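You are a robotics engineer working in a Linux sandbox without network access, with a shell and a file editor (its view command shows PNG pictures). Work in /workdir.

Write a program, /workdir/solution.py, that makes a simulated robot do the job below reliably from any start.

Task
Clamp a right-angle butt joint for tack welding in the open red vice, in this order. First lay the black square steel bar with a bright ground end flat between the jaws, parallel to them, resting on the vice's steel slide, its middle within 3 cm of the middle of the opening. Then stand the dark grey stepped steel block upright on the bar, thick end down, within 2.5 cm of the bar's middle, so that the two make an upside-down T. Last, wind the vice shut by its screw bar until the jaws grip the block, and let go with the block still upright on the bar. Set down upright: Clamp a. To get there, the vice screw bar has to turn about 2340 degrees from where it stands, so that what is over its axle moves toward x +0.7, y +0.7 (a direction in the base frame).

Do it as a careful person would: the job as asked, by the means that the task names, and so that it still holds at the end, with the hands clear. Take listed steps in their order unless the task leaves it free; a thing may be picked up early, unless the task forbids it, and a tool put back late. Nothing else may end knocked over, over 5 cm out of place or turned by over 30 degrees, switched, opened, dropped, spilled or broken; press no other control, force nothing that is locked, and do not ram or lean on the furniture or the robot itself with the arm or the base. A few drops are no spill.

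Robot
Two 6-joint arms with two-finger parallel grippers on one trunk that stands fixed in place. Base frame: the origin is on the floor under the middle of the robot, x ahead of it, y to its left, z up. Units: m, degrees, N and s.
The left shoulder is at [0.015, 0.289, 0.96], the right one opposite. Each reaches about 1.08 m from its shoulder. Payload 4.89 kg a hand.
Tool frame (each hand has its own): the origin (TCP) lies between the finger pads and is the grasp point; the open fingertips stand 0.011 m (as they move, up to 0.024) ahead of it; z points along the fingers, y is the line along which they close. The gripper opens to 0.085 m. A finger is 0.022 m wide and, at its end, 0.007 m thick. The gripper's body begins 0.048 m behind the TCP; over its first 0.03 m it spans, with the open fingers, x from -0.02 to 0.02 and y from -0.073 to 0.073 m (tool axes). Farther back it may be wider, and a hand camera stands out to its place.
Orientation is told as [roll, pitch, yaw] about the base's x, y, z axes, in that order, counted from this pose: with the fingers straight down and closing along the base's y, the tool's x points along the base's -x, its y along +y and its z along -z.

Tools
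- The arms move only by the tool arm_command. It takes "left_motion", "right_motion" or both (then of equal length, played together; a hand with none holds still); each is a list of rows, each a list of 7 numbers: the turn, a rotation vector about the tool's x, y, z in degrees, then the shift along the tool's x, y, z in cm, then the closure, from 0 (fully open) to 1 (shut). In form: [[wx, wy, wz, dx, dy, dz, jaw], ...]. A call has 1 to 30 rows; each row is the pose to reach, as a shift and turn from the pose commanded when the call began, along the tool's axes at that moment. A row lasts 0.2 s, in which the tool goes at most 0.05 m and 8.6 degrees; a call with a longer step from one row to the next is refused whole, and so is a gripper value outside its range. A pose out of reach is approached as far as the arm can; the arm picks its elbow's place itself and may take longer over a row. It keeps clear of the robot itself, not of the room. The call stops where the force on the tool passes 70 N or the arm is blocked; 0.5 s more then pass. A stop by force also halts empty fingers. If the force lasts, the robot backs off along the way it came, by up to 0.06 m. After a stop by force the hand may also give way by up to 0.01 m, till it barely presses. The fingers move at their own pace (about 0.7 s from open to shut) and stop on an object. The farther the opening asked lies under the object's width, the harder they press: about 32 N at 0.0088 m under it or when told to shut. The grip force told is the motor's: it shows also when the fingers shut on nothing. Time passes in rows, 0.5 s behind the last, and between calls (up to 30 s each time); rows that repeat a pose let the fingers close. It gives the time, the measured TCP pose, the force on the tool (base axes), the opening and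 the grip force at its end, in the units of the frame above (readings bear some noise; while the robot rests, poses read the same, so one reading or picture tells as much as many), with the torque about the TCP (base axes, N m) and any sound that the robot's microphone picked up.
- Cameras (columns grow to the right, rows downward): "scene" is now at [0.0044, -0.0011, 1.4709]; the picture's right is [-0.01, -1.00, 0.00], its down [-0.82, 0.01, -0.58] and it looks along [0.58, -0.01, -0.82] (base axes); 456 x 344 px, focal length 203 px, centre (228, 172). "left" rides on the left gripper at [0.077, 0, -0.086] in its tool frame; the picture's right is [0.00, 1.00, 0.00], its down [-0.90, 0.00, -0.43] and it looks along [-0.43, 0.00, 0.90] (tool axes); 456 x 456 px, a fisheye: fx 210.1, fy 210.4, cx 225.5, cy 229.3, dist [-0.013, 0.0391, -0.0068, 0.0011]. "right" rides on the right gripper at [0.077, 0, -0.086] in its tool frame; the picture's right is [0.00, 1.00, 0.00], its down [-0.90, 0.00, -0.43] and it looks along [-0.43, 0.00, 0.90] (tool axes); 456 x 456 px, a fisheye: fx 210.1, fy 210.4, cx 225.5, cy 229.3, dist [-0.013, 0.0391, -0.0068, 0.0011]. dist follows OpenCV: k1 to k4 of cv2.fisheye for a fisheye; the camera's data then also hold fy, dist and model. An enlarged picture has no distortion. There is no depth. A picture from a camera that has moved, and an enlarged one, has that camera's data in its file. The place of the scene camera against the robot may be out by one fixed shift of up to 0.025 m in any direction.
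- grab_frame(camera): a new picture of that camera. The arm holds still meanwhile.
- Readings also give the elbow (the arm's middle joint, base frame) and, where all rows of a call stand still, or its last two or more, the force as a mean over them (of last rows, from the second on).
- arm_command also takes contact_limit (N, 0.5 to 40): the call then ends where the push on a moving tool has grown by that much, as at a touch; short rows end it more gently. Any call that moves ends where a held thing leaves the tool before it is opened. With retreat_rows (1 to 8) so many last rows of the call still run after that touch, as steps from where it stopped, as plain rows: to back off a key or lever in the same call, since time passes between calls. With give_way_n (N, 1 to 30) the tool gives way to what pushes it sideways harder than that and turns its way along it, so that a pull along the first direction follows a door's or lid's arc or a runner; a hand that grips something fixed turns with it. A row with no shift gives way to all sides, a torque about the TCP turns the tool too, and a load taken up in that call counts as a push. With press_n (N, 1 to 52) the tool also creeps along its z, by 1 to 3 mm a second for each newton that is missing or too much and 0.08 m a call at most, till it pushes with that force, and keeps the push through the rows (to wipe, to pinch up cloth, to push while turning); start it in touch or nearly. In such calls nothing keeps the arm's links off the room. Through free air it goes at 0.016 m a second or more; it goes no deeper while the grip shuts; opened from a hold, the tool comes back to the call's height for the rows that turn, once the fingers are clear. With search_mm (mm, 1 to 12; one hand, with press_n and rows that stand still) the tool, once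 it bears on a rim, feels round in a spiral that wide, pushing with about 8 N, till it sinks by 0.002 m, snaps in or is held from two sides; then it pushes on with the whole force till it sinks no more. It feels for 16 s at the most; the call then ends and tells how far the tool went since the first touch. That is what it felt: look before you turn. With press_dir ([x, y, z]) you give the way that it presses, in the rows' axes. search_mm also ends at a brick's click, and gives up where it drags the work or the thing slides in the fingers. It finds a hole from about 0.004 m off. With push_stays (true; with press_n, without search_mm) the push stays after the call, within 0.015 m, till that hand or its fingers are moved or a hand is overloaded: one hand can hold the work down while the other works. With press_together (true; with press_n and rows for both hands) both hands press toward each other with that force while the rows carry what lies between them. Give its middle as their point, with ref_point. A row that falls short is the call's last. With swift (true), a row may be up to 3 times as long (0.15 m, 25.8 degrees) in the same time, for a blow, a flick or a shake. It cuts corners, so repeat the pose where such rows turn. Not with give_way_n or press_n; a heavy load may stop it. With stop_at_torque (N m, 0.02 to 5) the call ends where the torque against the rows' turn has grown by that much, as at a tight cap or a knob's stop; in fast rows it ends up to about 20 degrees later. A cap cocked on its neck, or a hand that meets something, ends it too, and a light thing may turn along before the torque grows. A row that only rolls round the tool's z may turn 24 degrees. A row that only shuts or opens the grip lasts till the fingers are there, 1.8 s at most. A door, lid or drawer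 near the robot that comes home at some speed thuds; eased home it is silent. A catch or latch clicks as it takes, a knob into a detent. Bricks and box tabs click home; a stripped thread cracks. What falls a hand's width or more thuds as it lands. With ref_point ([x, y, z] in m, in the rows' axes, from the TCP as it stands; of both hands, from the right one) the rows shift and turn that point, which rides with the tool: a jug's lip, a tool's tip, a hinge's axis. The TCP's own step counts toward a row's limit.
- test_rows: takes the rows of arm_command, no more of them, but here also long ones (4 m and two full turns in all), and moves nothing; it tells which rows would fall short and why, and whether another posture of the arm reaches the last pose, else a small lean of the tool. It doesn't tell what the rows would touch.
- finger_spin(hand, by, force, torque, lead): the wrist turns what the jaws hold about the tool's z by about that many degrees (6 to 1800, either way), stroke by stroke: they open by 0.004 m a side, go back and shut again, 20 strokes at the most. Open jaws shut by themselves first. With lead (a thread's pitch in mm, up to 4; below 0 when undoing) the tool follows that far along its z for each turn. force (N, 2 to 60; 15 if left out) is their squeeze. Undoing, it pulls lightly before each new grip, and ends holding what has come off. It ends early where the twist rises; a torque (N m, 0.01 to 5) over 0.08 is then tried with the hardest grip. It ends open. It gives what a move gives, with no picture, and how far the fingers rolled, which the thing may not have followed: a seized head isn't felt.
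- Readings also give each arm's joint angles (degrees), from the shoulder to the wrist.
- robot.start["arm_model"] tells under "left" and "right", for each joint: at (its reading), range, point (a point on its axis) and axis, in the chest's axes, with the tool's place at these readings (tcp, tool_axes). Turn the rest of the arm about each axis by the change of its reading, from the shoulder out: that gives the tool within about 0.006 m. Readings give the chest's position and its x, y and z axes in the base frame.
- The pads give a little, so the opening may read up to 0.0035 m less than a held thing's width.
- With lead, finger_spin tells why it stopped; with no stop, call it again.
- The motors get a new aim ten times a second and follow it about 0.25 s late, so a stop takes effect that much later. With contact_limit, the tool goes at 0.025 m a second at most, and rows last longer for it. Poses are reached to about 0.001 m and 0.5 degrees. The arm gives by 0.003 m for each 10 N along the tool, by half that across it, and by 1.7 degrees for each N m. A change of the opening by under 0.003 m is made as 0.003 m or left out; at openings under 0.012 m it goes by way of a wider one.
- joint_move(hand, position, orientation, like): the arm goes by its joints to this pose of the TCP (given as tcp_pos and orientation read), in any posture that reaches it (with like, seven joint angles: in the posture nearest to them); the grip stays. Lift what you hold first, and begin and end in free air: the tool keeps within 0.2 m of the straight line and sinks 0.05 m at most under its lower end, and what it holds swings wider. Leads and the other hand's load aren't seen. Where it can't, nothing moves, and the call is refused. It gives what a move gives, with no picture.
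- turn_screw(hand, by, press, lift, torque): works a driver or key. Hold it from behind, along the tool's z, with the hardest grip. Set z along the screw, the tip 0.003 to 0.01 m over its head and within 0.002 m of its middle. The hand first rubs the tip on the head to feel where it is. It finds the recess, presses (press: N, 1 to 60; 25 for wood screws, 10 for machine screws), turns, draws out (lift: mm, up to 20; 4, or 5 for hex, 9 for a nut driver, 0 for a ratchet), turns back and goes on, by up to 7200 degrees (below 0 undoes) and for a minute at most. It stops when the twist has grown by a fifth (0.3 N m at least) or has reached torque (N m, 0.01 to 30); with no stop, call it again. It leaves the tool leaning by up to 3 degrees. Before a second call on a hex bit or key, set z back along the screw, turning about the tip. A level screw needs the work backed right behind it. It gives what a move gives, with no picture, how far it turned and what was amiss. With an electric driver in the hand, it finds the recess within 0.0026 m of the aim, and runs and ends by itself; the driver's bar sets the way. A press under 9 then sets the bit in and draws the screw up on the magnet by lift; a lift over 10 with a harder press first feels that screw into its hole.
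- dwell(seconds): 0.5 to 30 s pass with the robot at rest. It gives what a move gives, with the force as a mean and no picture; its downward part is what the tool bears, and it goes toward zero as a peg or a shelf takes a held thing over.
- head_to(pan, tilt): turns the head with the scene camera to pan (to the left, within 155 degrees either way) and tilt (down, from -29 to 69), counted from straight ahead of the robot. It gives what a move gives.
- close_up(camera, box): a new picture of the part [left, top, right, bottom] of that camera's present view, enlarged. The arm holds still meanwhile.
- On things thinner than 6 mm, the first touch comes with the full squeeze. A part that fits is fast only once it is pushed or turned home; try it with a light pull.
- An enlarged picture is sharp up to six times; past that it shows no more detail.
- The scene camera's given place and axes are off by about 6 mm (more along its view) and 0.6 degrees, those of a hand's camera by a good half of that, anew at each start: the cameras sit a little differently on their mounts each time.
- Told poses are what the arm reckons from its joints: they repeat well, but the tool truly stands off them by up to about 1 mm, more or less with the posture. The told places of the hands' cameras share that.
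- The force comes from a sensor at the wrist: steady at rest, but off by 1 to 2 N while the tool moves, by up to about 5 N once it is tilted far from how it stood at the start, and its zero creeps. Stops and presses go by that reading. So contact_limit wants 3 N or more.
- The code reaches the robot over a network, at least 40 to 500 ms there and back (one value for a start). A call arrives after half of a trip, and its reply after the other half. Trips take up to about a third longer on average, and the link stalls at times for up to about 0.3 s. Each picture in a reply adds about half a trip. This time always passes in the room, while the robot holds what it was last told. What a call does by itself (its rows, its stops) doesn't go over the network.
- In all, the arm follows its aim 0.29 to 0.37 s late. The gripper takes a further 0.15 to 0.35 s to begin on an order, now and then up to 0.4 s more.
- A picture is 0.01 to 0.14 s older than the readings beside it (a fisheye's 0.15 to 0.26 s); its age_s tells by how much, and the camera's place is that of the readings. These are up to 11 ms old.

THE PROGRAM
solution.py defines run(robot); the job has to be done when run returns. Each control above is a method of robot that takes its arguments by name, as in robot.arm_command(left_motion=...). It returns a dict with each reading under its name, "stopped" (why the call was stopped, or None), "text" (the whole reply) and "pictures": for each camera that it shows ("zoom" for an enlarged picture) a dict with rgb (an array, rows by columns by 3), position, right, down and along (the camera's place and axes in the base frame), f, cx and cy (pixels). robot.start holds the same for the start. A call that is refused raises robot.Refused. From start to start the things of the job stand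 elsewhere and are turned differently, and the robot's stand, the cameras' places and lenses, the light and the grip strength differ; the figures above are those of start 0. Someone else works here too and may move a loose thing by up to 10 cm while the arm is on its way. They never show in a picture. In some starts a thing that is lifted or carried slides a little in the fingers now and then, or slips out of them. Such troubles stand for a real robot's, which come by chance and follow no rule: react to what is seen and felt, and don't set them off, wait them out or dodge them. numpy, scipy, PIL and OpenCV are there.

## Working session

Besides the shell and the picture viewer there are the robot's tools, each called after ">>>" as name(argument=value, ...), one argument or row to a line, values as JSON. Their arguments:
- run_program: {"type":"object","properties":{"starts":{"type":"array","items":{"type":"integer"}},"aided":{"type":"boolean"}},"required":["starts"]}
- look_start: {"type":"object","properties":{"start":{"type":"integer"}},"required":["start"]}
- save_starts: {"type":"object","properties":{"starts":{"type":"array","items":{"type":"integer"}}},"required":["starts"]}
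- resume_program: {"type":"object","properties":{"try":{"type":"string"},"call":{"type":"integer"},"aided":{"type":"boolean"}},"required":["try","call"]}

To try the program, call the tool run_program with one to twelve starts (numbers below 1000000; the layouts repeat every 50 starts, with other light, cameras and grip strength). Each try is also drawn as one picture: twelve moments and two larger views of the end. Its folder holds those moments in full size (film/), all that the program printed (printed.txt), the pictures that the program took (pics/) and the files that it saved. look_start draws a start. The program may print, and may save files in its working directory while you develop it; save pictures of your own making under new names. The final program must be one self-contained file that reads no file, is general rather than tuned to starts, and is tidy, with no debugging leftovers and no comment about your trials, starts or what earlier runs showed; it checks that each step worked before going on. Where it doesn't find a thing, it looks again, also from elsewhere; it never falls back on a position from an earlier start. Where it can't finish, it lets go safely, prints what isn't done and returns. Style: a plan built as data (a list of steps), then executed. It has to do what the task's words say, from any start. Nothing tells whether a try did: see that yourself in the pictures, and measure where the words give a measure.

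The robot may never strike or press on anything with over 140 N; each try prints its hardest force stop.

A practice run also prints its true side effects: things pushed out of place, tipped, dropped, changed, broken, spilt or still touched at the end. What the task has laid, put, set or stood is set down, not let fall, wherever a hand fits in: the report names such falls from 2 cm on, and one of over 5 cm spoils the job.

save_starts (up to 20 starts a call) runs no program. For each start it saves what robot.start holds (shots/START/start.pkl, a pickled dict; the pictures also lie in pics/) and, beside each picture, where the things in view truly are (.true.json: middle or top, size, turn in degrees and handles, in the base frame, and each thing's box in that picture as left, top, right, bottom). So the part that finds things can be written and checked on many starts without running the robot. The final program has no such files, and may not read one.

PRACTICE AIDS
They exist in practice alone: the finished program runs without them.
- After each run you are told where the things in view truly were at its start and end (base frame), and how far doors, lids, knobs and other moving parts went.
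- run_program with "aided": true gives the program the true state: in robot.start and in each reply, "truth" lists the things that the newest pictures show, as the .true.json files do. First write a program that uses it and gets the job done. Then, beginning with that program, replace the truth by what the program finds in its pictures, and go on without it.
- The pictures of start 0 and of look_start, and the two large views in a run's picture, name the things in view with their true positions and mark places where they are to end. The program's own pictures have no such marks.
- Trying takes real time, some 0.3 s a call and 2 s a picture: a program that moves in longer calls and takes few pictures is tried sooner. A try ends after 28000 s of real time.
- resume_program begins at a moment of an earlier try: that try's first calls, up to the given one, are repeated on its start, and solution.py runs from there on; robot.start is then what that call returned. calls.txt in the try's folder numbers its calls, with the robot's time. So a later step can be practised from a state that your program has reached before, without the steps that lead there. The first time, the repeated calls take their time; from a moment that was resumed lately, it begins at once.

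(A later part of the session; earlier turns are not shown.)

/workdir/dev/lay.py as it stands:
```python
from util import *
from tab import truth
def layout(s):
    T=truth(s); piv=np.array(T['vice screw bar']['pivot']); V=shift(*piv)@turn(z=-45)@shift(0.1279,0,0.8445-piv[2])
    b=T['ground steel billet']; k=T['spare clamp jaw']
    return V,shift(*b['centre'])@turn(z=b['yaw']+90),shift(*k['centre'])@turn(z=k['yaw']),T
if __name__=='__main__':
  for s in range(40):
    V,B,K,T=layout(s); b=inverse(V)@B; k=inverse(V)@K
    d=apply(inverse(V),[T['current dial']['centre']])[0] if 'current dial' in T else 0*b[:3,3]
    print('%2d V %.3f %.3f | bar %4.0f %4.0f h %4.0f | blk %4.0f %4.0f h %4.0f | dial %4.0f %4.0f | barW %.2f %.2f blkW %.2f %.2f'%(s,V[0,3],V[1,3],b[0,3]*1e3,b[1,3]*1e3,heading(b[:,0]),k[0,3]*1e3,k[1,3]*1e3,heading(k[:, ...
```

```bash
cd /workdir; cat src/p4_arm.py src/p5_plan.py
```

```text
# --------------------------------------------------------------------------- the arms

OPEN, SHUT = 0.085, 0.0


def hand_pose(position, yaw, lean=0.0):
    """The tool at a position, facing along yaw, its fingers leaning that way from straight down."""
    return shift(*position) @ turn(z=yaw) @ turn(y=-lean) @ DOWN


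def split(poses):
    """Tool poses as position, lean (a rotation vector) and roll; blending these never winds up the wrist."""
    fingers = poses[:, :3, 2]
    lean = np.cross((0, 0, -1), fingers) / np.sinc(np.arccos(np.clip(-fingers[:, 2:], -1, 1)) / np.pi)
    level = Rotation.from_rotvec(-lean).as_matrix() @ poses[:, :3, :3]
    return np.column_stack([poses[:, :3, 3], lean, np.arctan2(-level[:, 1, 0], -level[:, 0, 0])])


def join(values):
    poses = np.tile(DOWN, (len(values), 1, 1))
    turned = Rotation.from_rotvec(values[:, 3:6]) * Rotation.from_rotvec(values[:, 6:] * (0, 0, 1))
    poses[:, :3, :3], poses[:, :3, 3] = turned.as_matrix() @ DOWN[:3, :3], values[:, :3]
    return poses


def line(start, goal, step, degrees=7.0):
    """Poses from start (left out) to goal, no farther apart than a step and so many degrees."""
    first, last = split(np.array([start, goal]))
    way = last - first
    angle = np.degrees(np.linalg.norm(way[3:6]) + abs(way[6]))
    count = int(max(np.linalg.norm(way[:3]) / step, angle / degrees)) + 1
    return list(join(first + np.arange(1, count + 1)[:, None] / count * way))


class Linkage:
    """An arm's kinematics, worked for many postures at once."""

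    def __init__(self, start, side):
        model = start["arm_model"][side]
        chest = make_pose(start["chest position"], np.transpose(start["chest axes"]))
        self.joints = np.flatnonzero(np.any(model["axis"], axis=1))
        self.zero = np.array(model["at"])[self.joints]
        self.low, self.high = (np.array(model["range"])[self.joints] + (12, -12)).T
        self.points = apply(chest, model["point"])[self.joints]
        self.axes = np.array(model["axis"])[self.joints] @ chest[:3, :3].T
        self.tool = chest @ make_pose(model["tcp"], np.transpose(model["tool_axes"]))

    def forward(self, angles):
        """The tool's poses, and a point on each joint's axis with that axis."""
        pose, points, axes = np.tile(np.eye(4), (len(angles), 1, 1)), [], []
        for point, axis, angle in zip(self.points, self.axes, (angles - self.zero).T):
            points.append(apply(pose, [point])[:, 0])
            axes.append(pose[:, :3, :3] @ axis)
            step = np.tile(np.eye(4), (len(angles), 1, 1))
            step[:, :3, :3] = Rotation.from_rotvec(angle[:, None] * axis, degrees=True).as_matrix()
            step[:, :3, 3] = point - step[:, :3, :3] @ point
            pose = pose @ step
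        return pose @ self.tool, np.stack(points, axis=1), np.stack(axes, axis=1)

    def solve(self, goals, angles):
        """Joint angles for the goals, sought from nearby ones, and whether each goal is met."""
        for _ in range(8):
            tool, points, axes = self.forward(angles)
            twist = Rotation.from_matrix(goals[:, :3, :3] @ np.swapaxes(tool[:, :3, :3], 1, 2)).as_rotvec()
            error = np.column_stack([goals[:, :3, 3] - tool[:, :3, 3], 0.3 * twist])
            rates = np.concatenate([np.cross(axes, tool[:, None, :3, 3] - points), 0.3 * axes], axis=2)
            change = np.linalg.solve(rates @ np.swapaxes(rates, 1, 2) + 2e-4 * np.eye(6), rates @ error[..., None])
            angles = np.clip(angles + np.clip(np.degrees(change[..., 0]), -25, 25), self.low, self.high)
        return angles, np.linalg.norm(error, axis=1) < MM


class Arm:
    """One arm with its gripper and camera, moved by poses in the base frame."""

    def __init__(self, robot, side):
        self.robot, self.side = robot, side
        self.linkage = Linkage(robot.start, side)
        self.opening = OPEN
        self.note(robot.start)
        self.lens = robot.start["pictures"][side]
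        self.camera = inverse(self.pose) @ Picture(self.lens, side).told
        self.mount = np.eye(4)  # where the camera truly sits, from where it is told to sit

    def note(self, reply):
        told = {key[len(self.side) + 1:]: value for key, value in reply.items() if key.startswith(self.side + "_")}
        axes = Rotation.from_euler("xyz", told["orientation"], degrees=True).as_matrix() @ DOWN[:3, :3]
        self.pose = make_pose(told["tcp_pos"], axes)
        self.force, self.width = np.array(told["force"]), told["gripper_width"]
        self.angles = np.array(told["joint angles"])[self.linkage.joints]

    def motion(self, poses):
        steps = inverse(self.pose) @ np.array(poses)
        rows = np.column_stack([Rotation.from_matrix(steps[:, :3, :3]).as_rotvec(degrees=True),
                                100 * steps[:, :3, 3], np.full(len(steps), 1 - self.opening / OPEN)])
        return {self.side + "_motion": rows.tolist()}

    def reaches(self, route):
        """Whether the robot finds the whole route within reach and clear of itself."""
        poses = [pose for start, goal in zip([self.pose, *route], route) for pose in line(start, goal, 1.0, 90.0)]
        return "every row is in reach" in self.robot.test_rows(**self.motion(poses))["text"]

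    def play(self, poses, **options):
        """Run through the poses. Tells whether a touch that was asked for ended the motion."""
        for first in range(0, len(poses), 30):
            reply = self.robot.arm_command(**self.motion(poses[first:first + 30]), **options)
            self.note(reply)
            if reply["stopped"]:
                if "as much as was asked" in reply["stopped"]:
                    return True
                raise Trouble(reply["stopped"])
        return False

    def follow(self, way, step):
        """Go through the poses of a way; each is repeated, so that no corner is cut."""
        legs = [[*line(start, goal, step), goal] for start, goal in zip([self.pose, *way], way)]
        self.play(sum(legs, [])[:-1])
        if way and np.linalg.norm(self.pose[:3, 3] - way[-1][:3, 3]) > 0.01:
            raise Trouble(f"the {self.side} hand fell short of its goal")

    def move(self, goal, step=0.04):
        self.follow([goal], step)

    def feel(self, goal, limit, step=0.004):
        """Go slowly toward the goal; tells whether the hand met something on the way."""
        return self.play(line(self.pose, goal, step, 2.0), contact_limit=limit)

    def grip(self, opening):
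        self.opening = opening
        self.play([self.pose])

    def holds(self):
        return self.opening == SHUT and self.width > 0.025

    def look(self, target, degrees):
        """An enlarged picture that spans so many degrees to each side of a point."""
        self.note(self.robot.dwell(seconds=0.5))
        x, y, z = apply(inverse(self.pose @ self.camera), [target])[0]
        middle = np.array([self.lens["cx"], self.lens["cy"]]) + self.lens["f"] * np.arctan2((x, y), z)
        half = self.lens["f"] * np.radians(degrees)
        frame = np.clip([*(middle - half), *(middle + half)], 0, len(self.lens["rgb"]) - 1)
        reply = self.robot.close_up(camera=self.side, box=[int(value) for value in frame])
        picture = Picture(reply["pictures"]["zoom"], self.side)
        picture.eye = picture.told @ self.mount
        return picture


# --------------------------------------------------------------------------- planning how to move a part

LOW_CARRY, DRAG = 0.03, 0.005  # a load's height over the bench, when lifted and when dragged
SAG = {"bar": 0.012, "block": 0.045}  # how far a part may slide down in the fingers and still be held
ROOMY = 0.012  # clearance beyond this counts for no more
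LEANS = (0, 8, -8, 16, -16, 25, -25, 35, -35, 45, -45, 53, -53, 60, -60)

# A hold's frame lies in the part, with y along the line of closing. The fingertips go past its origin by depth,
# opened by slack more than the width. They may lean about that line up to steepest, and are tilted across it.
# With a firm hold on the bar, the knuckles meet the jaws' tops while the bar is still a little short of the slide.
Hold = namedtuple("Hold", "frame width depth steepest cost slack tilt drags short", defaults=(0.016, 0, False, 0))
FIRM_HOLD = Hold(np.eye(4), 0.033, 8 * MM, 8, 0, 0.007, short=12.5 * MM)
TIP_HOLD = Hold(np.eye(4), 0.033, -4.5 * MM, 8, 50, 0.007)
VICE_HOLDS = {
    "bar": [FIRM_HOLD, TIP_HOLD],
    "block": [Hold(shift(z=-9 * MM), 0.036, depth * MM, 8, cost) for depth, cost in ((0, 0), (-7, 10))]}
BENCH_HOLDS = {
    "bar": [Hold(turn(x=roll) @ shift(x * MM), 0.033, depth * MM, 60, abs(x) + 2 * abs(tilt) - depth,
                 tilt=tilt, drags=x != 0)
            for roll in (0, 90) for x in (0, -18, 18, -34, 34) for depth, tilt in ((6, 0), (-5, 0), (3, 14), (3, -14))]
    + [TIP_HOLD._replace(steepest=60, cost=20)],
    "block": [Hold(shift(z=-9 * MM) @ turn(z=yaw), width, depth * MM, 60, cost)
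              for yaw, width, depth, cost in ((0, 0.036, 3, 0), (0, 0.036, -7, 25), (90, 0.0305, 3, 5))]}

# A grip is the tool's pose in the part's frame; the stations are the part's poses on its way, the goal last.
Transfer = namedtuple("Transfer", "cost arm hold grip stations")


def tip_reach(opening):
    """How far the fingertips stand ahead of the TCP."""
    return 0.0242 - 0.0132 * (opening / OPEN) ** 3


@lru_cache
def hand_spheres(opening):
    """Spheres (x, y, z, radius) in the tool frame that cover the gripper and its camera."""
    half, tip = opening / 2 / MM, tip_reach(opening) / MM
    finger = ((4, 5, 5), (7, 17, 7), (7, 26, 7), (7, 35, 7), (23, 53, 9))
    side = [(x, half + out, tip - back, radius) for x in (-6, 6) for out, back, radius in finger]
    side += [(0, half + 26, tip - 75, 17), (0, 52, tip - 100, 19), (80, 30, -108, 22), (80, 10, -108, 22)]
    body = [(0, 0, -back, 40) for back in (90, 130, 170)]
    return MM * np.array(side + [(x, -y, z, radius) for x, y, z, radius in side] + body)


def lean_of(poses):
    return np.degrees(np.arccos(np.clip(-poses[..., 2, 2], -1, 1)))


def at_height(pose, height):
    return shift(z=height - pose[2, 3]) @ pose


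def approach(grasp):
    """The tool's poses on its way in to a grasp: above it, then the two from which it looks at the part."""
    far, near = grasp @ shift(z=-0.1), grasp @ shift(z=-0.05)
    return [shift(-0.06, 0, 0.1) @ far, far, near]


class Planner:
    """Chooses arm, grip and way for a part, within the arms' reach and clear of all that was surveyed."""

    def __init__(self, arms, survey, part, failed_grasps):
        self.arms, self.vice, self.part, self.failed_grasps = arms, survey.vice, part, failed_grasps
        self.pose, self.obstacles = survey.poses[part.name], survey.obstacles(but=part)
        self.bench = self.vice.pose[2, 3] + BENCH_Z
        self.high = max(self.vice.pose[2, 3] + part.half[2] + SAG[part.name] + 0.01, self.pose[2, 3] + LOW_CARRY)
        self.in_gap, self.behind_vice = self.vice.in_gap(self.pose), self.vice.at(0.13)[:3, 3]

    def clearance(self, arm, angles, spheres):
        """How far the spheres in the tool frame (a load's first), the forearm and the wrist keep from obstacles."""
        tool, joints, _ = arm.linkage.forward(angles)
        forearm = np.linspace(joints[:, 2], joints[:, 3], 5, axis=1)
        middles = np.concatenate([apply(tool, spheres[..., :3]), forearm, joints[:, 4:]], axis=1)
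        radii = np.pad(spheres[..., 3], ((0, 0), (0, 7)), constant_values=0.068)
        gaps = self.obstacles.query(middles, distance_upper_bound=0.11)[0] - radii
        lowest = (middles[..., 2] - radii)[:, -len(hand_spheres(OPEN)) - 7:].min(axis=1)
        return np.where(lowest > self.bench + 2 * MM, gaps.min(axis=1), -1)

    def room(self, arm, routes):
        """What each route, a list of (tool pose, spheres, margin), leaves to spare; negative if it fails.

        A leg that begins inside its margin need only come no closer than it begins.
        """
        room, angles = np.full(len(routes), ROOMY), np.tile(arm.angles, (len(routes), 1))
        here = split(np.tile(arm.pose, (len(routes), 1, 1)))
        for legs in zip(*routes):
            goals, spheres, margins = map(np.array, zip(*legs))
            margins = np.minimum(margins, np.maximum(self.clearance(arm, angles, spheres) - 2 * MM, -0.008))
            way = split(goals) - here
            steps = int(max(np.linalg.norm(way[:, :3], axis=1).max() / 0.025, np.abs(way[:, 3:]).max() / 0.2)) + 1
            for _ in range(steps):
                here, live = here + way / steps, room >= 0
                if live.any():
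                    angles[live], met = arm.linkage.solve(join(here[live]), angles[live])
                    spare = self.clearance(arm, angles[live], spheres[live]) - margins[live]
                    room[live] = np.where(met, np.minimum(room[live], spare), -1)
        return room

    def way_in(self, hold, grip):
        """The legs to the grasp: with open fingers to the last look, and from there with narrowed ones."""
        grasp, margin = self.pose @ grip, -1.5 * MM if self.in_gap else MM
        return [*zip(approach(grasp), [hand_spheres(OPEN)] * 3, (0.02, 0.01, 0.003)),
                (grasp, hand_spheres(hold.width + hold.slack), margin)]

    def way_on(self, hold, grip, stations):
        """The legs from lift-off to the goal; the last millimetres are left to the sense of touch."""
        axis = np.eye(3)[self.part.half.argmax()] * (self.part.half.max() - 0.013)
        load = np.column_stack([apply(inverse(grip), np.linspace(-axis, axis, 5)), np.full(5, 0.021)])
        spheres = np.vstack([load, hand_spheres(hold.width)])
        margins = [0.0] + [0.012] * (len(stations) - 2) + [-0.012]
        stations = [*stations[:-1], shift(z=hold.short) @ stations[-1]]
        return [(station @ grip, spheres, margin) for station, margin in zip(stations, margins)]

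    def grips(self, holds):
        """The (cost, arm, hold, grip) with which a hand can take the part."""
        grips, found = [], []
        for hold in holds:
            frame = self.pose @ hold.frame
            for closing, lean in product((frame[:3, 1], -frame[:3, 1]), LEANS):
                slope = np.degrees(np.arcsin(np.clip(closing[2], -1, 1)))
                if abs(slope) < 50 and abs(lean) <= hold.steepest:
                    across = shift(*frame[:3, 3]) @ turn(z=heading(closing) - 90) @ turn(x=slope + hold.tilt)
                    grasp = across @ hand_pose((0, 0, 0), 0, lean) @ shift(z=hold.depth - tip_reach(hold.width))
                    if not any(np.allclose(grasp, failed, atol=[0.3, 0.3, 0.3, 0.01]) for failed in self.failed_grasps):
                        grips.append((hold, inverse(self.pose) @ grasp))
        for arm in self.arms:
            rooms = self.room(arm, [self.way_in(*grip) for grip in grips])
            found += [(hold.cost + lean_of(self.pose @ grip) - 3 * room / MM, arm, hold, grip)
                      for (hold, grip), room in zip(grips, rooms) if room >= 0]
        return sorted(found, key=lambda entry: entry[0])

    def choose(self, holds, ways):
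        """The cheapest transfer that is clear, or None. The ways are the (cost, stations) to pick from."""
        options, (way_costs, stations) = [], zip(*ways)
        for cost, arm, hold, grip in self.grips(holds):
            places = np.array([way[-1] for way in stations]) @ grip
            rolls = split(places)[:, 6] - split((self.pose @ grip)[None])[0, 6]
            costs = cost + np.array(way_costs) + 0.5 * lean_of(places) + 4 * np.abs(rolls)
            fit = lean_of(places) < hold.steepest + 3
            options += [Transfer(costs[i], arm, hold, grip, stations[i]) for i in np.argsort(costs) if fit[i]][:40]
        options = sorted(options[:1600], key=lambda option: option.cost)
        for first in range(0, len(options), 100):
            passed = []
            for arm in self.arms:
                batch = [option for option in options[first:first + 100] if option.arm is arm]
                routes = [self.way_in(*option[2:4]) + self.way_on(*option[2:]) for option in batch]
                passed += [entry for entry, room in zip(zip(batch, routes), self.room(arm, routes)) if room >= 0]
            for option, route in sorted(passed, key=lambda entry: entry[0].cost)[:10]:
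                if option.arm.reaches([pose for pose, *_ in route]):
                    return option
        return None

    def free_spots(self, radius):
        """Places on the bench, away from its edge, with so much room around and in reach from straight above."""
        grid = lattice(np.arange(0.12, 0.3, 0.03), np.arange(0, 0.5, 0.03), [BENCH_Z])
        spots = apply(self.vice.pose, grid.reshape(-1, 3))
        reach = np.min([np.linalg.norm((spots - arm.linkage.points[0])[:, :2], axis=1) for arm in self.arms], axis=0)
        return spots[(self.obstacles.query(spots + (0, 0, 0.02))[0] > radius) & (reach < 0.86)]

    def into_vice(self, goals):
        """A transfer that keeps a bearing surface close under the part, in case it should slip.

        It goes low over the bench, rises well away from its edge and comes to the gap along the vice's middle.
        """
        low = self.pose[2, 3] + LOW_CARRY

        def stations(via, goal):
            entry = make_pose(self.behind_vice, goal[:3, :3])
            return [at_height(self.pose, low), at_height(via, low),
                    *(at_height(pose, self.high) for pose in (via, entry, goal)), goal]

        if self.in_gap:
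            ways = [(cost, [at_height(self.pose, height), at_height(goal, height), goal])
                    for cost, height in ((0, max(low, goals[0][2, 3] + 0.02)), (30, self.high)) for goal in goals]
        else:
            spots = self.free_spots(0.065)
            costs = (100 * np.linalg.norm((spots - self.behind_vice)[:, :2], axis=1)
                     + 40 * np.linalg.norm((spots - self.pose[:3, 3])[:, :2], axis=1))
            ways = [(70, stations(self.pose, goal)) for goal in goals]
            ways += [(costs[i], stations(make_pose(spots[i], goal[:3, :3]), goal))
                     for i in np.argsort(costs)[:16] for goal in goals]
        return self.choose(VICE_HOLDS[self.part.name], ways)

    def aside(self, rest):
        """A transfer to a free place on the bench, where the part is set down in that rest.

        A part that is to lie on its side is best laid with its top toward the robot, ready to be stood up.
        """
        spots, keeps_rest = self.free_spots(0.085), rest[2, :3] @ self.pose[2, :3] > 0.99
        lengths = np.linalg.norm((spots - self.pose[:3, 3])[:, :2], axis=1)
        nearest = [spots[i] for i in np.argsort(lengths) if lengths[i] > 0.05 or not keeps_rest]
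        goals = [shift(*spot) @ turn(z=heading(self.pose[:3, 1]) + yaw) @ resting(self.part, rest)
                 for spot in nearest[:30:3] for yaw in range(0, 360, 45)]
        level = max(self.pose[2, 3], self.bench + resting(self.part, rest)[2, 3])
        way_out = [self.pose] + [make_pose(self.behind_vice, self.pose[:3, :3])] * self.in_gap

        def ways(height):
            return [(50 * np.linalg.norm((goal - self.pose)[:2, 3]) + 40 * goal[0, 2],
                     [*(at_height(pose, height) for pose in (*way_out, goal)), goal]) for goal in goals]

        holds = BENCH_HOLDS[self.part.name]
        attempts = [([hold for hold in holds if not hold.drags], height) for height in (level + LOW_CARRY, self.high)]
        if keeps_rest:
            attempts.insert(1, ([hold for hold in holds if hold.drags], level + DRAG))
        for holds, height in attempts[-1:] if self.in_gap else attempts:
            transfer = goals and self.choose(holds, ways(height))
            if transfer:
                return transfer
        return None
```

```bash
cd /workdir; cat src/p6_job.py
```

```text
# --------------------------------------------------------------------------- the job

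PARKED = {"left": hand_pose((0.38, 0.52, 1.13), 0), "right": hand_pose((0.38, -0.52, 1.13), 0)}
HEAD_VIEWS = ((0, 48), (-35, 48), (35, 48), (0, 25), (-70, 45), (70, 45))  # pan, tilt
VICE_VIEWS = ((90, 0), (90, 28), (0, 0), (-90, 0), (-90, 28))  # heading and lean in the vice's frame
JAW_VIEWS = (((90, 0), (50, 30), (-10, 32)), ((-90, 15), (20, 10)))  # two rounds, the second from elsewhere
STRAY_VIEWS = ((90, 0), (90, 28), (55, 35), (25, 30), (0, 0), (-15, 35), (-50, 35), (-90, 28))
BENCH_VIEWS = (  # arm, the spot looked at, heading, lean; again in two rounds
    (("right", (0.16, 0.0), 0, 15), ("right", (0.22, 0.15), 90, 10),
     ("left", (0.15, 0.24), 10, 20), ("left", (0.15, 0.45), 30, 25)),
    (("left", (0.08, 0.35), 90, 20), ("left", (0.08, 0.15), -60, 10),
     ("right", (0.12, 0.25), 60, 15), ("right", (0.15, -0.03), 60, 0)))

# The slide carries both parts along with the moving jaw, so they go this far from its face.
BAR_FROM_JAW, BLOCK_FROM_JAW = 17.5 * MM, 21 * MM
BAR_Z = SLIDE_Z + BAR.half[2]
BLOCK_Z = BAR_Z + BAR.half[2] + BLOCK.half[2]
GAP_ON_BLOCK = 2 * BLOCK.half[0]
ON_EDGE, MOST_ROLLS = turn(x=57), 12

# The shut fingers turn the screw bar like a peg: its radius, its depth before the moving jaw, its way of leaning.
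PEG_RADIUS, PEG_X, PEG_AXES = 56 * MM, -65.5 * MM, turn(x=-43) @ hand_pose((0, 0, 0), 0, 59)


def off_axis(direction):
    """How many degrees a direction is turned from the x axis, either way along it."""
    return (heading(direction) + 90) % 180 - 90


class Job:
    """What is known of the work, with the actions and the checks that the plan is made of."""

    def __init__(self, robot):
        self.robot = robot
        self.arms = {side: Arm(robot, side) for side in PARKED}
        self.vice, self.calibrated = None, False
        self.survey = None
        self.in_vice = {}  # by name, the parts' poses in the vice's frame
        self.set_down = set()  # the parts that a hand has set down in the vice
        self.markings, self.bar_rolled, self.rolls = None, False, 0
        self.failed_grasps = []
        self.wound_tight = False

    # ---- keeping the arms out of the way

    def park(self, arm):
        """Take an arm out of the way; a load that it still holds is first lowered till something bears it."""
        if arm.holds():
            arm.feel(shift(z=-0.3) @ arm.pose, 4)
            arm.grip(arm.width + 0.012)
        if not np.allclose(arm.pose, PARKED[arm.side], atol=0.02):
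            if arm.pose[2, 3] < 1.0:
                arm.play(line(arm.pose, shift(z=0.06) @ arm.pose, 0.02))
                arm.play(line(arm.pose, at_height(shift(-0.06) @ arm.pose, max(1.0, arm.pose[2, 3])), 0.04))
            arm.opening = OPEN
            arm.move(PARKED[arm.side])

    def use(self, side):
        """One arm, with the other parked."""
        for arm in self.arms.values():
            if arm.side != side:
                self.park(arm)
        return self.arms[side]

    def clear_hands(self):
        for arm in sorted(self.arms.values(), key=lambda arm: arm.pose[2, 3]):
            self.park(arm)

    def take_stock(self):
        """After a trouble, get the hands clear and see anew what lies in the vice."""
        self.survey = None
        self.clear_hands()
        if self.calibrated:
            self.inspect()

    # ---- looking

    def views(self, side, target, angles, distance, degrees):
        """Pictures of a point in the vice's frame from those of the headings and leans that the arm reaches."""
        arm, pictures = self.use(side), []
        for yaw, lean in angles:
            pose = self.vice.pose @ hand_pose(target, yaw, lean) @ shift(z=-distance)
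            if arm.reaches([pose]):
                arm.opening = OPEN
                arm.move(pose)
                pictures.append(arm.look(self.vice.at(*target)[:3, 3], degrees))
        return pictures

    def find_vice(self):
        self.clear_hands()
        for pan, tilt in HEAD_VIEWS:
            self.robot.head_to(pan=pan, tilt=tilt)
            scene = Picture(self.robot.grab_frame(camera="scene")["pictures"]["scene"], "scene")
            mask = red_patch(scene, 1.0)
            if mask is None:
                continue
            middle = meet_level(scene, middle_of(mask), 0.8)
            for side, yaw in (("left", 0), ("right", 30)):
                arm, above = self.use(side), hand_pose(middle + (0, 0, 0.31), yaw)
                if arm.reaches([above]):
                    arm.move(above)
                    picture = arm.look(middle, 34)
                    mask = red_patch(picture, 0.4)
                    if mask is not None:
                        vice, _, support = rough_vice(picture, mask, meet_level(picture, middle_of(mask), 0.8))
                        if support > 0.7:
                            self.vice = vice
                            return
            self.clear_hands()
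        raise Impasse("the vice is not to be seen")

    def calibrate(self):
        """Measure the vice closely, and on it how each hand's camera sits."""
        sides = ("left", "right")
        pictures = [picture for side in sides for picture in self.views(side, (-0.015, 0, -0.02), VICE_VIEWS, 0.17, 29)]
        vice, mounts, support = fit_vice(pictures, self.vice, sides, (10, 6, 3, 2))
        if support < 0.6:
            self.vice = None
            raise Trouble("from close by, the vice is not where it seemed to be")
        self.vice, self.calibrated = vice, True
        for side, mount in mounts.items():
            self.arms[side].mount = mount

    def locate(self, part):
        """Survey the bench, unless the last survey still holds and has the part in it.

        A bar between the jaws counts as centred, as the fingers fit in only there; they centre it in closing.
        """
        known = {name: self.vice.pose @ pose for name, pose in self.in_vice.items()}
        if part is BAR and "bar" in known:
            known["bar"] = min(self.bar_places(), key=lambda place: np.linalg.norm(place - known["bar"]))
        if self.survey is not None and part.name in self.survey.poses | known:
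            self.survey.poses |= known
            return
        pictures = []
        for views in BENCH_VIEWS:
            for side, spot, *angles in views:
                pictures += self.views(side, (*spot, BENCH_Z), [angles], 0.37, 36)
            survey = Survey(pictures, self.vice, known)
            if part.name in survey.poses:
                self.survey = survey
                return
        around = self.views("left", (0.03, 0, -0.05), STRAY_VIEWS, 0.22, 34)
        pose = Search(around, part, self.vice, survey.bodies()).pose()
        if pose is None:
            raise Impasse(f"the {part.name} is not to be seen, on the bench or about the vice")
        self.survey = Survey(pictures, self.vice, known | {part.name: pose})
        if not self.make_way(part):
            self.failed_grasps.clear()
            raise Impasse(f"no hand gets the {part.name} off the vice")

    def find_in_vice(self, pictures, part, height, yaws, backdrop):
        """A part's pose between the jaws, in the vice's frame; None if it is not seen there."""
        places = product(np.arange(-self.vice.gap + 0.016, -0.012, 0.01), (0, -0.02, 0.02), yaws)
        fits = [fit_part(pictures, part, self.vice.at(x, y, height) @ turn(z=yaw), backdrop, (8, 4, 2))
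                for x, y, yaw in places]
        pose = max(fits, key=lambda fit: fit[1])[0]
        pose, support = fit_part(pictures, part, pose, backdrop, (4, 3, 2), loose=True)
        return self.vice.local(pose) if support > 0.6 else None

    def inspect(self):
        """Look between the jaws, a second time from elsewhere if a part that was set down there is not seen."""
        pictures = []
        for angles in JAW_VIEWS:
            pictures += self.views("left", (-self.vice.gap / 2, 0, -0.01), angles, 0.16, 27)
            block = self.find_in_vice(pictures, BLOCK, BLOCK_Z, (0, 180), self.vice.with_bench())
            cover = [] if block is None else [Body(BLOCK.solids, self.vice.pose @ block)]
            bar = self.find_in_vice(pictures, BAR, BAR_Z, (90, -90), self.vice.with_bench() + cover)
            self.in_vice = {name: pose for name, pose in (("bar", bar), ("block", block)) if pose is not None}
            if self.set_down <= set(self.in_vice):
                return

    # ---- picking up and setting down

    def pick(self, part, transfer):
        """Take a part, with two close looks on the way in and a third that it lies in the fingers as planned."""
        arm, hold, pose = self.use(transfer.arm.side), transfer.hold, self.survey.poses[part.name]
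        backdrop = self.vice.with_bench() + self.survey.bodies(but=part)
        arm.move(approach(pose @ transfer.grip)[0])
        for stage in (1, 2):
            arm.move(approach(pose @ transfer.grip)[stage], 0.025)
            picture = arm.look(pose[:3, 3], 27)
            seen, support = fit_part([picture], part, pose, backdrop, (8, 4, 2))
            if (support < 0.4 or np.linalg.norm(seen[:3, 3] - pose[:3, 3]) > 0.012
                    or bare_share(picture, Body(part.solids, seen), self.vice) > 0.12):
                raise self.missed(pose @ transfer.grip, f"the {part.name} is not where it was seen")
            pose = pose if part is BAR and "bar" in self.in_vice else seen
        if part is BAR:
            self.check_markings(bar_markings(picture, seen), self.vice.in_gap(transfer.stations[-1]))
        grasp = pose @ transfer.grip
        arm.move(approach(grasp)[2])
        if not self.reach_in(arm, hold, grasp):
            self.withdraw(arm, hold)
            raise self.missed(grasp, f"the fingers met something on their way to the {part.name}")
        arm.grip(SHUT)
        if (abs(arm.width - hold.width) > 0.003
                or bare_share(arm.look(pose[:3, 3], 34), Body(part.solids, pose), self.vice) > 0.12):
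            self.withdraw(arm, hold)
            raise self.missed(grasp, f"the fingers did not close squarely on the {part.name}")

    def reach_in(self, arm, hold, grasp):
        """Feel the way to a grasp. Where the knuckles touch just short of it, the fingers narrow and go on."""
        for slack, short in ((hold.slack, 0.008), (0.003, 0.004)):
            arm.grip(hold.width + slack)
            if not arm.feel(grasp, 6, short / 2):
                return True
            if np.linalg.norm(arm.pose[:3, 3] - grasp[:3, 3]) > short:
                return False
        return True

    def missed(self, grasp, message):
        """The trouble for a grasp that failed, which is noted so that another is tried next."""
        self.failed_grasps.append(grasp)
        return Trouble(message)

    def check_markings(self, markings, bound_for_vice):
        """Note the bar's top side at first sight; later, tell from it whether a fall has rolled the bar over."""
        if self.markings is None:
            self.markings = markings
        elif likeness(markings, self.markings) > 0.6:
            self.rolls = 0
        elif bound_for_vice and self.rolls < MOST_ROLLS:
            self.bar_rolled = True
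            raise Trouble("the bar lies with another side up than before")

    def lower(self, arm, place):
        """Lower the hand till something bears it or its load; tells how far above the place that is."""
        touched = arm.pose[2, 3] > place[2, 3] + 0.01 and arm.feel(shift(z=0.007) @ place, 4)
        if not touched and not arm.feel(shift(z=-0.012) @ place, 4, MM):
            raise Trouble("there is nothing to rest on")
        return arm.pose[2, 3] - place[2, 3]

    def withdraw(self, arm, hold):
        arm.grip(max(hold.width, arm.width if arm.holds() else 0) + hold.slack)
        arm.play(line(arm.pose, arm.pose @ shift(z=-0.05), 0.012))

    def let_go(self, arm, hold):
        """Leave a part on what bears it. If the hand stands short of that, the part slides down in the eased grip."""
        if hold.short:
            with suppress(Trouble):  # the robot may take the easing for a loss of the part
                arm.grip(arm.width - 1.3 * MM)
                arm.play([arm.pose] * 3)
        else:
            arm.move(shift(z=-1.5 * MM) @ arm.pose)
        self.withdraw(arm, hold)

    def carry(self, part, transfer, sag):
        """Take a part to its goal, feeling the way over the last sag. If that fails, it goes back on the bench."""
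        self.pick(part, transfer)
        self.in_vice.pop(part.name, None)
        arm, grasp = transfer.arm, transfer.arm.pose
        *way, place = (station @ transfer.grip for station in transfer.stations)
        way[0], place = at_height(grasp, way[0][2, 3]), shift(z=transfer.hold.short) @ place
        try:
            arm.follow(way[:2], 0.02)
            arm.follow(way[2:], 0.03)
            if arm.pose[2, 3] > place[2, 3] + sag + 0.01:
                arm.move(shift(z=sag) @ place, 0.012)
            if self.lower(arm, place) > sag and arm.holds():
                raise Trouble(f"the {part.name} met something above its place")
            if not arm.holds():
                raise Trouble(f"the {part.name} slipped out of the fingers")
        except Trouble:
            if arm.holds():
                nearest = np.argmin([np.linalg.norm(pose[:3, 3] - arm.pose[:3, 3]) for pose in way])
                arm.follow(way[nearest::-1], 0.02)
                self.lower(arm, grasp)
                self.let_go(arm, transfer.hold)
            raise
        self.let_go(arm, transfer.hold)
        self.survey.poses[part.name] = transfer.stations[-1]

    def planner(self, part):
        self.clear_hands()
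        return Planner(list(self.arms.values()), self.survey, part, self.failed_grasps)

    def set_aside(self, part, rest):
        """Move a part to a free place on the bench; tells whether a way was found."""
        transfer = self.planner(part).aside(rest)
        if transfer:
            self.carry(part, transfer, 0.045)
        return transfer is not None

    def make_way(self, part):
        """Set a part aside properly, else as it lies, else move its neighbour; tells whether any of that was done."""
        poses = self.survey.poses
        lying = max(part.rests, key=lambda rest: rest[2, :3] @ poses[part.name][2, :3])
        moves = [(part, PROPER)] + [(part, lying)] * (lying is not PROPER)
        if part is BAR and "block" in poses and np.linalg.norm((poses["block"] - poses["bar"])[:3, 3]) < 0.18:
            moves.append((BLOCK, PROPER))
        return any(self.set_aside(*move) for move in moves)

    def fetch(self, part, goals):
        """Bring a part into the vice, by way of other places on the bench where no grip serves for that."""
        if self.wound_tight:
            raise Impasse(f"the vice is shut, but the {part.name} is not seen in its place")
        self.set_down.discard(part.name)
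        self.locate(part)
        for _ in range(4):
            transfer = self.planner(part).into_vice(goals)
            if transfer:
                self.carry(part, transfer, SAG[part.name])
                self.set_down.add(part.name)
                return
            if not self.make_way(part):
                break
        self.failed_grasps.clear()
        raise Impasse(f"no hand gets at the {part.name}")

    def bar_places(self):
        return [self.vice.at(-self.vice.gap / 2, 0, BAR_Z) @ turn(z=yaw) for yaw in (90, -90)]

    def push_bar(self, x):
        """Press on the bar with both fingertips and slide it, parallel to the jaws, to x in the vice's frame."""
        arm, bar = self.use("left"), self.in_vice["bar"]
        arm.opening = 0.026
        top = BAR_Z + BAR.half[2] + tip_reach(arm.opening)
        start = self.vice.pose @ hand_pose((*bar[:2, 3], top), off_axis(bar[:3, 1]))
        end = self.vice.pose @ hand_pose((x, 0, top), 0)
        arm.move(shift(z=0.07) @ start)
        arm.move(shift(z=0.03) @ start, 0.02)
        if abs(self.lower(arm, start)) > 0.005:
            raise Trouble("the fingertips did not meet the top of the bar")
        way = [arm.pose] * 5 + line(arm.pose, at_height(end, arm.pose[2, 3]), MM, 1.0)
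        for first in range(0, len(way), 30):
            arm.play([at_height(pose, arm.pose[2, 3]) for pose in way[first:first + 30]], press_n=12)
        arm.move(shift(z=0.08) @ arm.pose, 0.015)
        self.inspect()

    # ---- the steps

    def centre_bar(self):
        """Make room for the fingers on both sides of a bar that has fallen into the vice."""
        middle = -self.vice.gap / 2
        self.push_bar(middle + 1.5 * MM * np.sign(middle - self.in_vice["bar"][0, 3]))

    def roll_bar(self):
        """Bring the bar's next side up, by setting it down on an edge, past its tipping point."""
        self.bar_rolled = False
        self.locate(BAR)
        if not self.set_aside(BAR, ON_EDGE) and self.set_aside(BAR, PROPER):
            self.set_aside(BAR, ON_EDGE)
        self.survey, self.rolls = None, self.rolls + 1

    def lay_bar(self):
        self.fetch(BAR, self.bar_places())
        self.inspect()

    def draw_bar(self):
        self.push_bar(BAR_FROM_JAW - self.vice.gap)

    def stand_block(self):
        x, y = self.in_vice["bar"][:2, 3]
        place = self.vice.at(max(x, BLOCK_FROM_JAW - self.vice.gap), y, BLOCK_Z)
        self.fetch(BLOCK, [place @ turn(z=yaw) for yaw in (0, 180)])
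        self.inspect()

    def wind(self):
        """Crank the screw bar round with the shut fingers till the jaws resist."""
        arm, gap = self.use("left"), self.vice.gap

        def peg(angle, back=0.0):
            advance = THREAD_PITCH * max(0, angle - first - 40) / 360
            y, z = PEG_RADIUS * np.sin(np.radians(angle)), PEG_RADIUS * np.cos(np.radians(angle))
            return self.vice.at(PEG_X - gap + advance - back, y, AXLE_Z + z) @ PEG_AXES @ shift(z=-tip_reach(SHUT))

        first = -30
        arm.opening = SHUT
        arm.move(shift(z=0.17) @ peg(first, 0.07))
        for first in (-30, 15):
            arm.move(peg(first, 0.05))
            if not arm.feel(peg(first), 8):
                break
            arm.move(peg(first, 0.05))
        else:
            raise Trouble("the fingers do not get in beside the screw bar")
        try:
            last = first + 360 * (gap - GAP_ON_BLOCK) / THREAD_PITCH + 450
            self.wound_tight = arm.play([peg(angle) for angle in np.arange(first + 5, last, 5)], contact_limit=15)
        finally:
            x, y, z = self.vice.local(arm.pose @ shift(z=tip_reach(SHUT)))[:3, 3]
            self.vice = Vice(self.vice.pose, max(PEG_X - x, GAP_ON_BLOCK))
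            backward = self.vice.pose[:3, :3] @ (0, AXLE_Z - z, y) / PEG_RADIUS
            arm.move(shift(*0.008 * backward) @ arm.pose, 0.004)
            arm.move(shift(*-0.085 * self.vice.pose[:3, 0]) @ arm.pose, 0.02)
            arm.move(at_height(arm.pose, self.vice.pose[2, 3] + 0.15))
        self.inspect()

    # ---- the checks

    def vice_found(self):
        return self.vice is not None

    def cameras_calibrated(self):
        return self.calibrated

    def bar_within_grasp(self):
        bar = self.in_vice.get("bar")
        return bar is None or self.bar_lies() or (
            abs(bar[0, 3] + self.vice.gap / 2) + 0.011 * abs(bar[0, 0]) < 0.003 and abs(bar[1, 3]) < 0.006)

    def bar_right_side_up(self):
        return not self.bar_rolled

    def bar_lies(self):
        bar = self.in_vice.get("bar")
        return (bar is not None and "bar" in self.set_down and abs(bar[2, 0]) < 0.07 and abs(bar[2, 3] - BAR_Z) < 0.004
                and abs(off_axis(bar[:3, 1])) < (12 if "block" in self.in_vice else 6)
                and np.hypot(bar[0, 3] + self.vice.gap / 2, bar[1, 3]) < 0.03)

    def bar_drawn(self):
        x, y = self.in_vice["bar"][:2, 3]
        return "block" in self.in_vice or (x + self.vice.gap < BAR_FROM_JAW + 0.005 and abs(y) < 0.01)

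    def block_stands(self):
        block, bar = self.in_vice.get("block"), self.in_vice["bar"]
        return (block is not None and "block" in self.set_down and block[2, 2] > 0.995
                and abs(block[2, 3] - BLOCK_Z) < 0.004 and np.linalg.norm((block - bar)[:2, 3]) < 0.02)

    def block_clamped(self):
        return self.wound_tight and self.vice.gap < GAP_ON_BLOCK + 0.004


Step = namedtuple("Step", "name action check tries")
PLAN = [
    Step("find the vice", Job.find_vice, Job.vice_found, 3),
    Step("measure the vice and the cameras", Job.calibrate, Job.cameras_calibrated, 3),
    Step("free a bar that has fallen into the vice", Job.centre_bar, Job.bar_within_grasp, 8),
    Step("turn a bar back that has rolled over", Job.roll_bar, Job.bar_right_side_up, 25),
    Step("lay the bar on the slide", Job.lay_bar, Job.bar_lies, 40),
    Step("draw the bar to the moving jaw", Job.draw_bar, Job.bar_drawn, 8),
    Step("stand the block on the bar", Job.stand_block, Job.block_stands, 20),
    Step("wind the vice shut on the block", Job.wind, Job.block_clamped, 3),
]
MOST_IMPASSES = 3


def attempt(action, job):
    """Do an action. Gives the trouble that ended it, or None if it went through."""
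    try:
        action(job)
    except (Trouble, job.robot.Refused) as trouble:
        print(f"  {trouble}")
        return trouble
    return None


def run(robot):
    job, tries, impasses = Job(robot), Counter(), 0
    while True:
        step = next((step for step in PLAN if not step.check(job)), None)
        if step is None or tries[step] == step.tries or impasses == MOST_IMPASSES:
            break
        tries[step] += 1
        print(step.name)
        trouble = attempt(step.action, job)
        impasses += isinstance(trouble, Impasse)
        if trouble and all(attempt(Job.take_stock, job) for _ in range(3)):
            break
    attempt(Job.clear_hands, job)
    if step is None:
        print("The joint is clamped.")
    else:
        print("Not done: " + "; ".join(left.name for left in PLAN[PLAN.index(step):]))
```

```bash
cd /workdir; cat dev/hooks.py; cat dev/lg.sh; ls runs | tail -30; cat dev/t6.py; cat dev/t17.py
```

```text
# ======== dev hooks
import pickle as _pk
np.set_printoptions(suppress=True,linewidth=200)
_R={}
import builtins as _b
def print(*a):
    with open('log.txt','a') as f: _b.print(*a,file=f)
    if a[0].startswith(('The joint','Not done')) or (a[0].startswith('  ') and '#' not in a[0]): _b.print(*a)
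class _Cap(Exception): pass
class _Rec:
    def __init__(s,r): s.r=r; s.start=r.start; s.Refused=r.Refused; s.last=r.start; s.n=0
    def __getattr__(s,n):
        f=getattr(s.r,n)
        def g(**k):
            if s.n>_R.get('cap',1300): raise _Cap()
            r=f(**k); s.n+=1
            if 'time_s' in r: s.last=r
            if n=='arm_command': _R['moves'].append((s.n,{k:v for k,v in r.items() if k not in ('pictures','truth')}))
            if n=='close_up': _R['shots'].append((s.n,k['camera'],r['pictures']['zoom'],r.get('truth')))
            if n=='test_rows' and 'every row is in reach' not in r['text']: print('   #test_rows',r['text'][:160].replace('\n',' '))
            return r
        return g
def _p(pose): return '(%.1f,%.1f,%.1f h%.0f t%.0f)'%(*pose[:3,3]*1e3,heading(pose[:3,0]),np.degrees(np.arccos(np.clip(pose[2,2],-1,1))))
def _t(): return '   #t%.0f c%d'%(_R['r'].last['time_s'],_R['r'].n)
def _wrap(o,name,after):
    f=getattr(o,name) if o else globals()[name]
    def g(*a,**k):
        r=f(*a,**k); after(r,*a,**k); return r
    setattr(o,name,g) if o else globals().__setitem__(name,g)
_wrap(Job,'inspect',lambda r,j,*a,**k:print(_t(),'inspect gap %.1f'%(j.vice.gap*1e3),{n:_p(p) for n,p in j.in_vice.items()}))
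_wrap(Survey,'__init__',lambda r,S,*a:print(_t(),'survey',len(S.pictures),{n:_p(S.vice.local(p)) for n,p in S.poses.items()}))
_cm=Job.check_markings
def _cm2(j,m,b):
    j.markings is None or print(_t(),'likeness %.2f'%likeness(m,j.markings)); _R.setdefault('marks',m); _cm(j,m,b)
Job.check_markings=_cm2
_wrap(Job,'reach_in',lambda r,j,A,h,g:A.opening<h.width+0.004 and print(_t(),'narrowed, short %.1f'%(np.linalg.norm(A.pose[:3,3]-g[:3,3])*1e3)))
_wrap(Job,'lower',lambda r,j,A,p:print(_t(),'lower %.1f'%(r*1e3),A.force,A.width))
_wrap(Job,'pick',lambda r,j,part,t:print(_t(),'picked',part.name,t.arm.width,_R['r'].last[t.arm.side+'_finger_force']))
_wrap(None,'fit_vice',lambda r,pics,v,m,re:m and (print(_t(),'vice',len(pics),_p(r[0].pose),'gap %.1f sup %.2f'%(r[0].gap*1e3,r[2])),_R.update(cal=(r[0].pose,r[0].gap,r[1]))))
def _fp(r,pics,part,pose,back,reaches=None,loose=False):
    import sys
    f=sys._getframe(2).f_code.co_name
    if f=='pick' or (loose and f=='find_in_vice'): print(_t(),f,part.name,'d',((r[0]-pose)[:3,3]*1e3).round(1),'sup %.2f'%r[1])
_wrap(None,'fit_part',_fp)
_wrap(None,'bare_share',lambda r,*a:print(_t(),'bare %.3f'%r))
_wrap(Search,'pose',lambda r,S:print(_t(),'stray',len(S.pictures),S.part.name,r is not None and _p(S.vice.local(r))))
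def _ch(t,P,*a):
    if not t: return print(_t(),'plan',P.part.name,'none')
    g=P.pose@t.grip; L=P.vice.local
    print(_t(),'plan %s %s h%.0f lean%.0f hold(%.0f,%.0f,%.0f,t%d) via(%.0f,%.0f) hi%.0f goal(%.0f,%.0f) c%.0f'%(P.part.name,t.arm.side,np.degrees(split(L(g)[None])[0,6]),lean_of(g),t.hold.frame[0,3]*1e3,t.hold.width*1e3,t.hold.depth*1e3,t.hold.tilt,*L(t.stations[1])[:2,3]*1e3,(t.stations[-2][2,3]-P.pose[2,3])*1e3,*L(t.stations[-1])[:2,3]*1e3,t.cost))
_wrap(Planner,'choose',_ch)
_play=Arm.play
def _pl(A,poses,**k):
    try: return _play(A,poses,**k)
    except Trouble:
        print(_t(),'STOP at',_p(inverse(_R['cal'][0])@A.pose) if 'cal' in _R else '',A.force,A.width); raise
Arm.play=_pl
_run=run
def run(robot):
    _R.update(r=_Rec(robot),shots=[],moves=[])
    try: _run(_R['r'])
    except _Cap: print('Not done: dev cap')
    finally:
        print(_t(),'end')
        _pk.dump({'start':{k:v for k,v in _R['r'].start.items()},'cal':_R.get('cal'),'shots':_R['shots'],'moves':_R['moves'],'marks':_R.get('marks')},open('data.pkl','wb'))
#!/bin/bash
for r in "$@"; do echo "== $r"; grep -v -e find_in_vice -e '^find the' -e '^measure' -e '^turn a bar' -e '^lay the' -e '^stand the' -e '^draw the' -e '^wind the' -e test_rows -e 'bare 0.0[0-4]' -e 'sup 0.9' -e 'inspect gap 7.*{}' -e 'plan .* none' /workdir/runs/$r/log.txt | sed -e 's/^ *#//' -e 's/; the commanded pose.*//' | cut -c1-140; done
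028_start104
028_start107
028_start111
028_start115
028_start120
028_start121
029_start124
029_start125
029_start126
029_start127
029_start128
029_start129
029_start130
029_start131
029_start132
029_start133
029_start134
029_start135
030_start136
030_start137
030_start139
030_start150
030_start156
030_start158
030_start162
030_start168
030_start172
030_start174
030_start185
030_start188
from util import *
from lay import layout
C=pickle.load(open('clutter.pkl','rb'))
class FR:
    def __init__(s,st): s.start=st
    def test_rows(s,**k): return {'text':'every row is in reach'}
def setup(s):
    V,B,K,T=layout(s); st=pickle.load(open(f'/workdir/shots/{s}/start.pkl','rb'))
    arms=[Arm(FR(st),side) for side in('left','right')]
    for A,y in zip(arms,(0.52,-0.52)):
        q=A.angles[None]
        for p in line(A.pose,hand_pose((0.38,y,1.13),0),0.04): q,ok=A.linkage.solve(p[None],q)
        A.pose,A.angles=p,q[0]
    S=Survey.__new__(Survey); S.vice=Vice(V,0.0715); S.poses={'bar':B,'block':K}; S.clutter=apply(V,C)
    return arms,S
def desc(t,S,part):
    g=S.poses[part.name]@t.grip; L=S.vice.local; sp=split(L(g)[None])[0]
    return '%s h%.0f lean%.0f hold(%.0f,%.0f,%.0f,t%d) via(%.0f,%.0f) hi%.0f goal(%.0f,%.0f) c%.0f'%(t.arm.side[0],np.degrees(sp[6]),lean_of(g),t.hold.frame[0,3]*1e3,t.hold.width*1e3,t.hold.depth*1e3,t.hold.tilt,*L(t.stations[1])[:2,3]*1e3,(t.stations[2][2,3]-t.stations[1][2,3])*1e3,*L(t.stations[-1])[:2,3]*1e3,t.cost)
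def goals(S,part):
    v=S.vice
    if part is BAR: return [v.at(-v.gap/2,0,SLIDE_Z+BAR.half[2])@turn(z=y) for y in(90,-90)]
    return [v.at(-v.gap+0.021,0,SLIDE_Z+0.033+BLOCK.half[2])@turn(z=y) for y in(0,180)]
def solve(arms,S,tag):
    t0=time.time(); o=tag
    for part in(BAR,BLOCK):
        if part.name not in S.poses: continue
        for k in range(4):
            P=Planner(arms,S,part,[]); t=P.into_vice(goals(S,part))
            if t: o+=' | %s: '%part.name+desc(t,S,part); del S.poses[part.name]; break
            t=P.aside(np.eye(4)); q=part
            if not t and part is BAR and 'block' in S.poses: q=BLOCK; t=Planner(arms,S,q,[]).aside(np.eye(4))
            if not t: o+=' | %s STUCK'%part.name; del S.poses[part.name]; break
            o+=' | ASIDE %s: '%q.name+desc(t,S,q); S.poses[q.name]=t.stations[-1]
    print(o,'%.0fs'%(time.time()-t0),flush=True)
if __name__=='__main__':
    for s in map(int,sys.argv[1:]): solve(*setup(s),str(s))
from t6 import *
import io,contextlib
def rand(seed):
    r=np.random.default_rng(seed)
    while True:
        s=int(r.integers(40)); arms,S=setup(s); V=S.vice.pose
        V1,B,_,_=layout(int(r.integers(40))); V2,_,K,_=layout(int(r.integers(40)))
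        B=V@inverse(V1)@B; K=V@inverse(V2)@K@turn(z=r.uniform(0,360))
        if np.linalg.norm(B[:2,3])>1.02 or np.linalg.norm(K[:2,3])>1.05: continue
        for _ in range(50):
            d=[r.uniform(0.02,0.1)*np.array([np.cos(a),np.sin(a),0])*(r.random()<0.6) for a in r.uniform(0,6.3,2)]
            b,k=shift(*d[0])@B@turn(z=r.normal(0,5)),shift(*d[1])@K
            S.poses={'bar':b,'block':k}; ok=True
            for part in (BAR,BLOCK):
                pts=fill(Body(part.solids,S.poses[part.name])); L=apply(inverse(V),pts)
                ok&=S.obstacles(part).query(pts)[0].min()>0.008 and L[:,0].min()>-0.012 and L[:,1].min()>-0.125 and L[:,1].max()<0.64
            if ok: return arms,S
if __name__=='__main__':
  for seed in range(int(sys.argv[1]),int(sys.argv[2])):
    arms,S=rand(seed); L=S.vice.local; tag='%d V%s bar%s blk%s r %.2f %.2f'%(seed,(S.vice.pose[:2,3]*1e3).round(),(L(S.poses['bar'])[:2,3]*1e3).round(),(L(S.poses['block'])[:2,3]*1e3).round(),*(np.linalg.norm(p[:2,3]) for p in S.poses.values()))
    f=io.StringIO()
    with contextlib.redirect_stdout(f): solve(arms,S,'')
    o=f.getvalue(); print(tag,'aside',o.count('ASIDE'),('STUCK '+o) if 'STUCK' in o or o.count('ASIDE')>3 else o.split()[-1],flush=True)
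```

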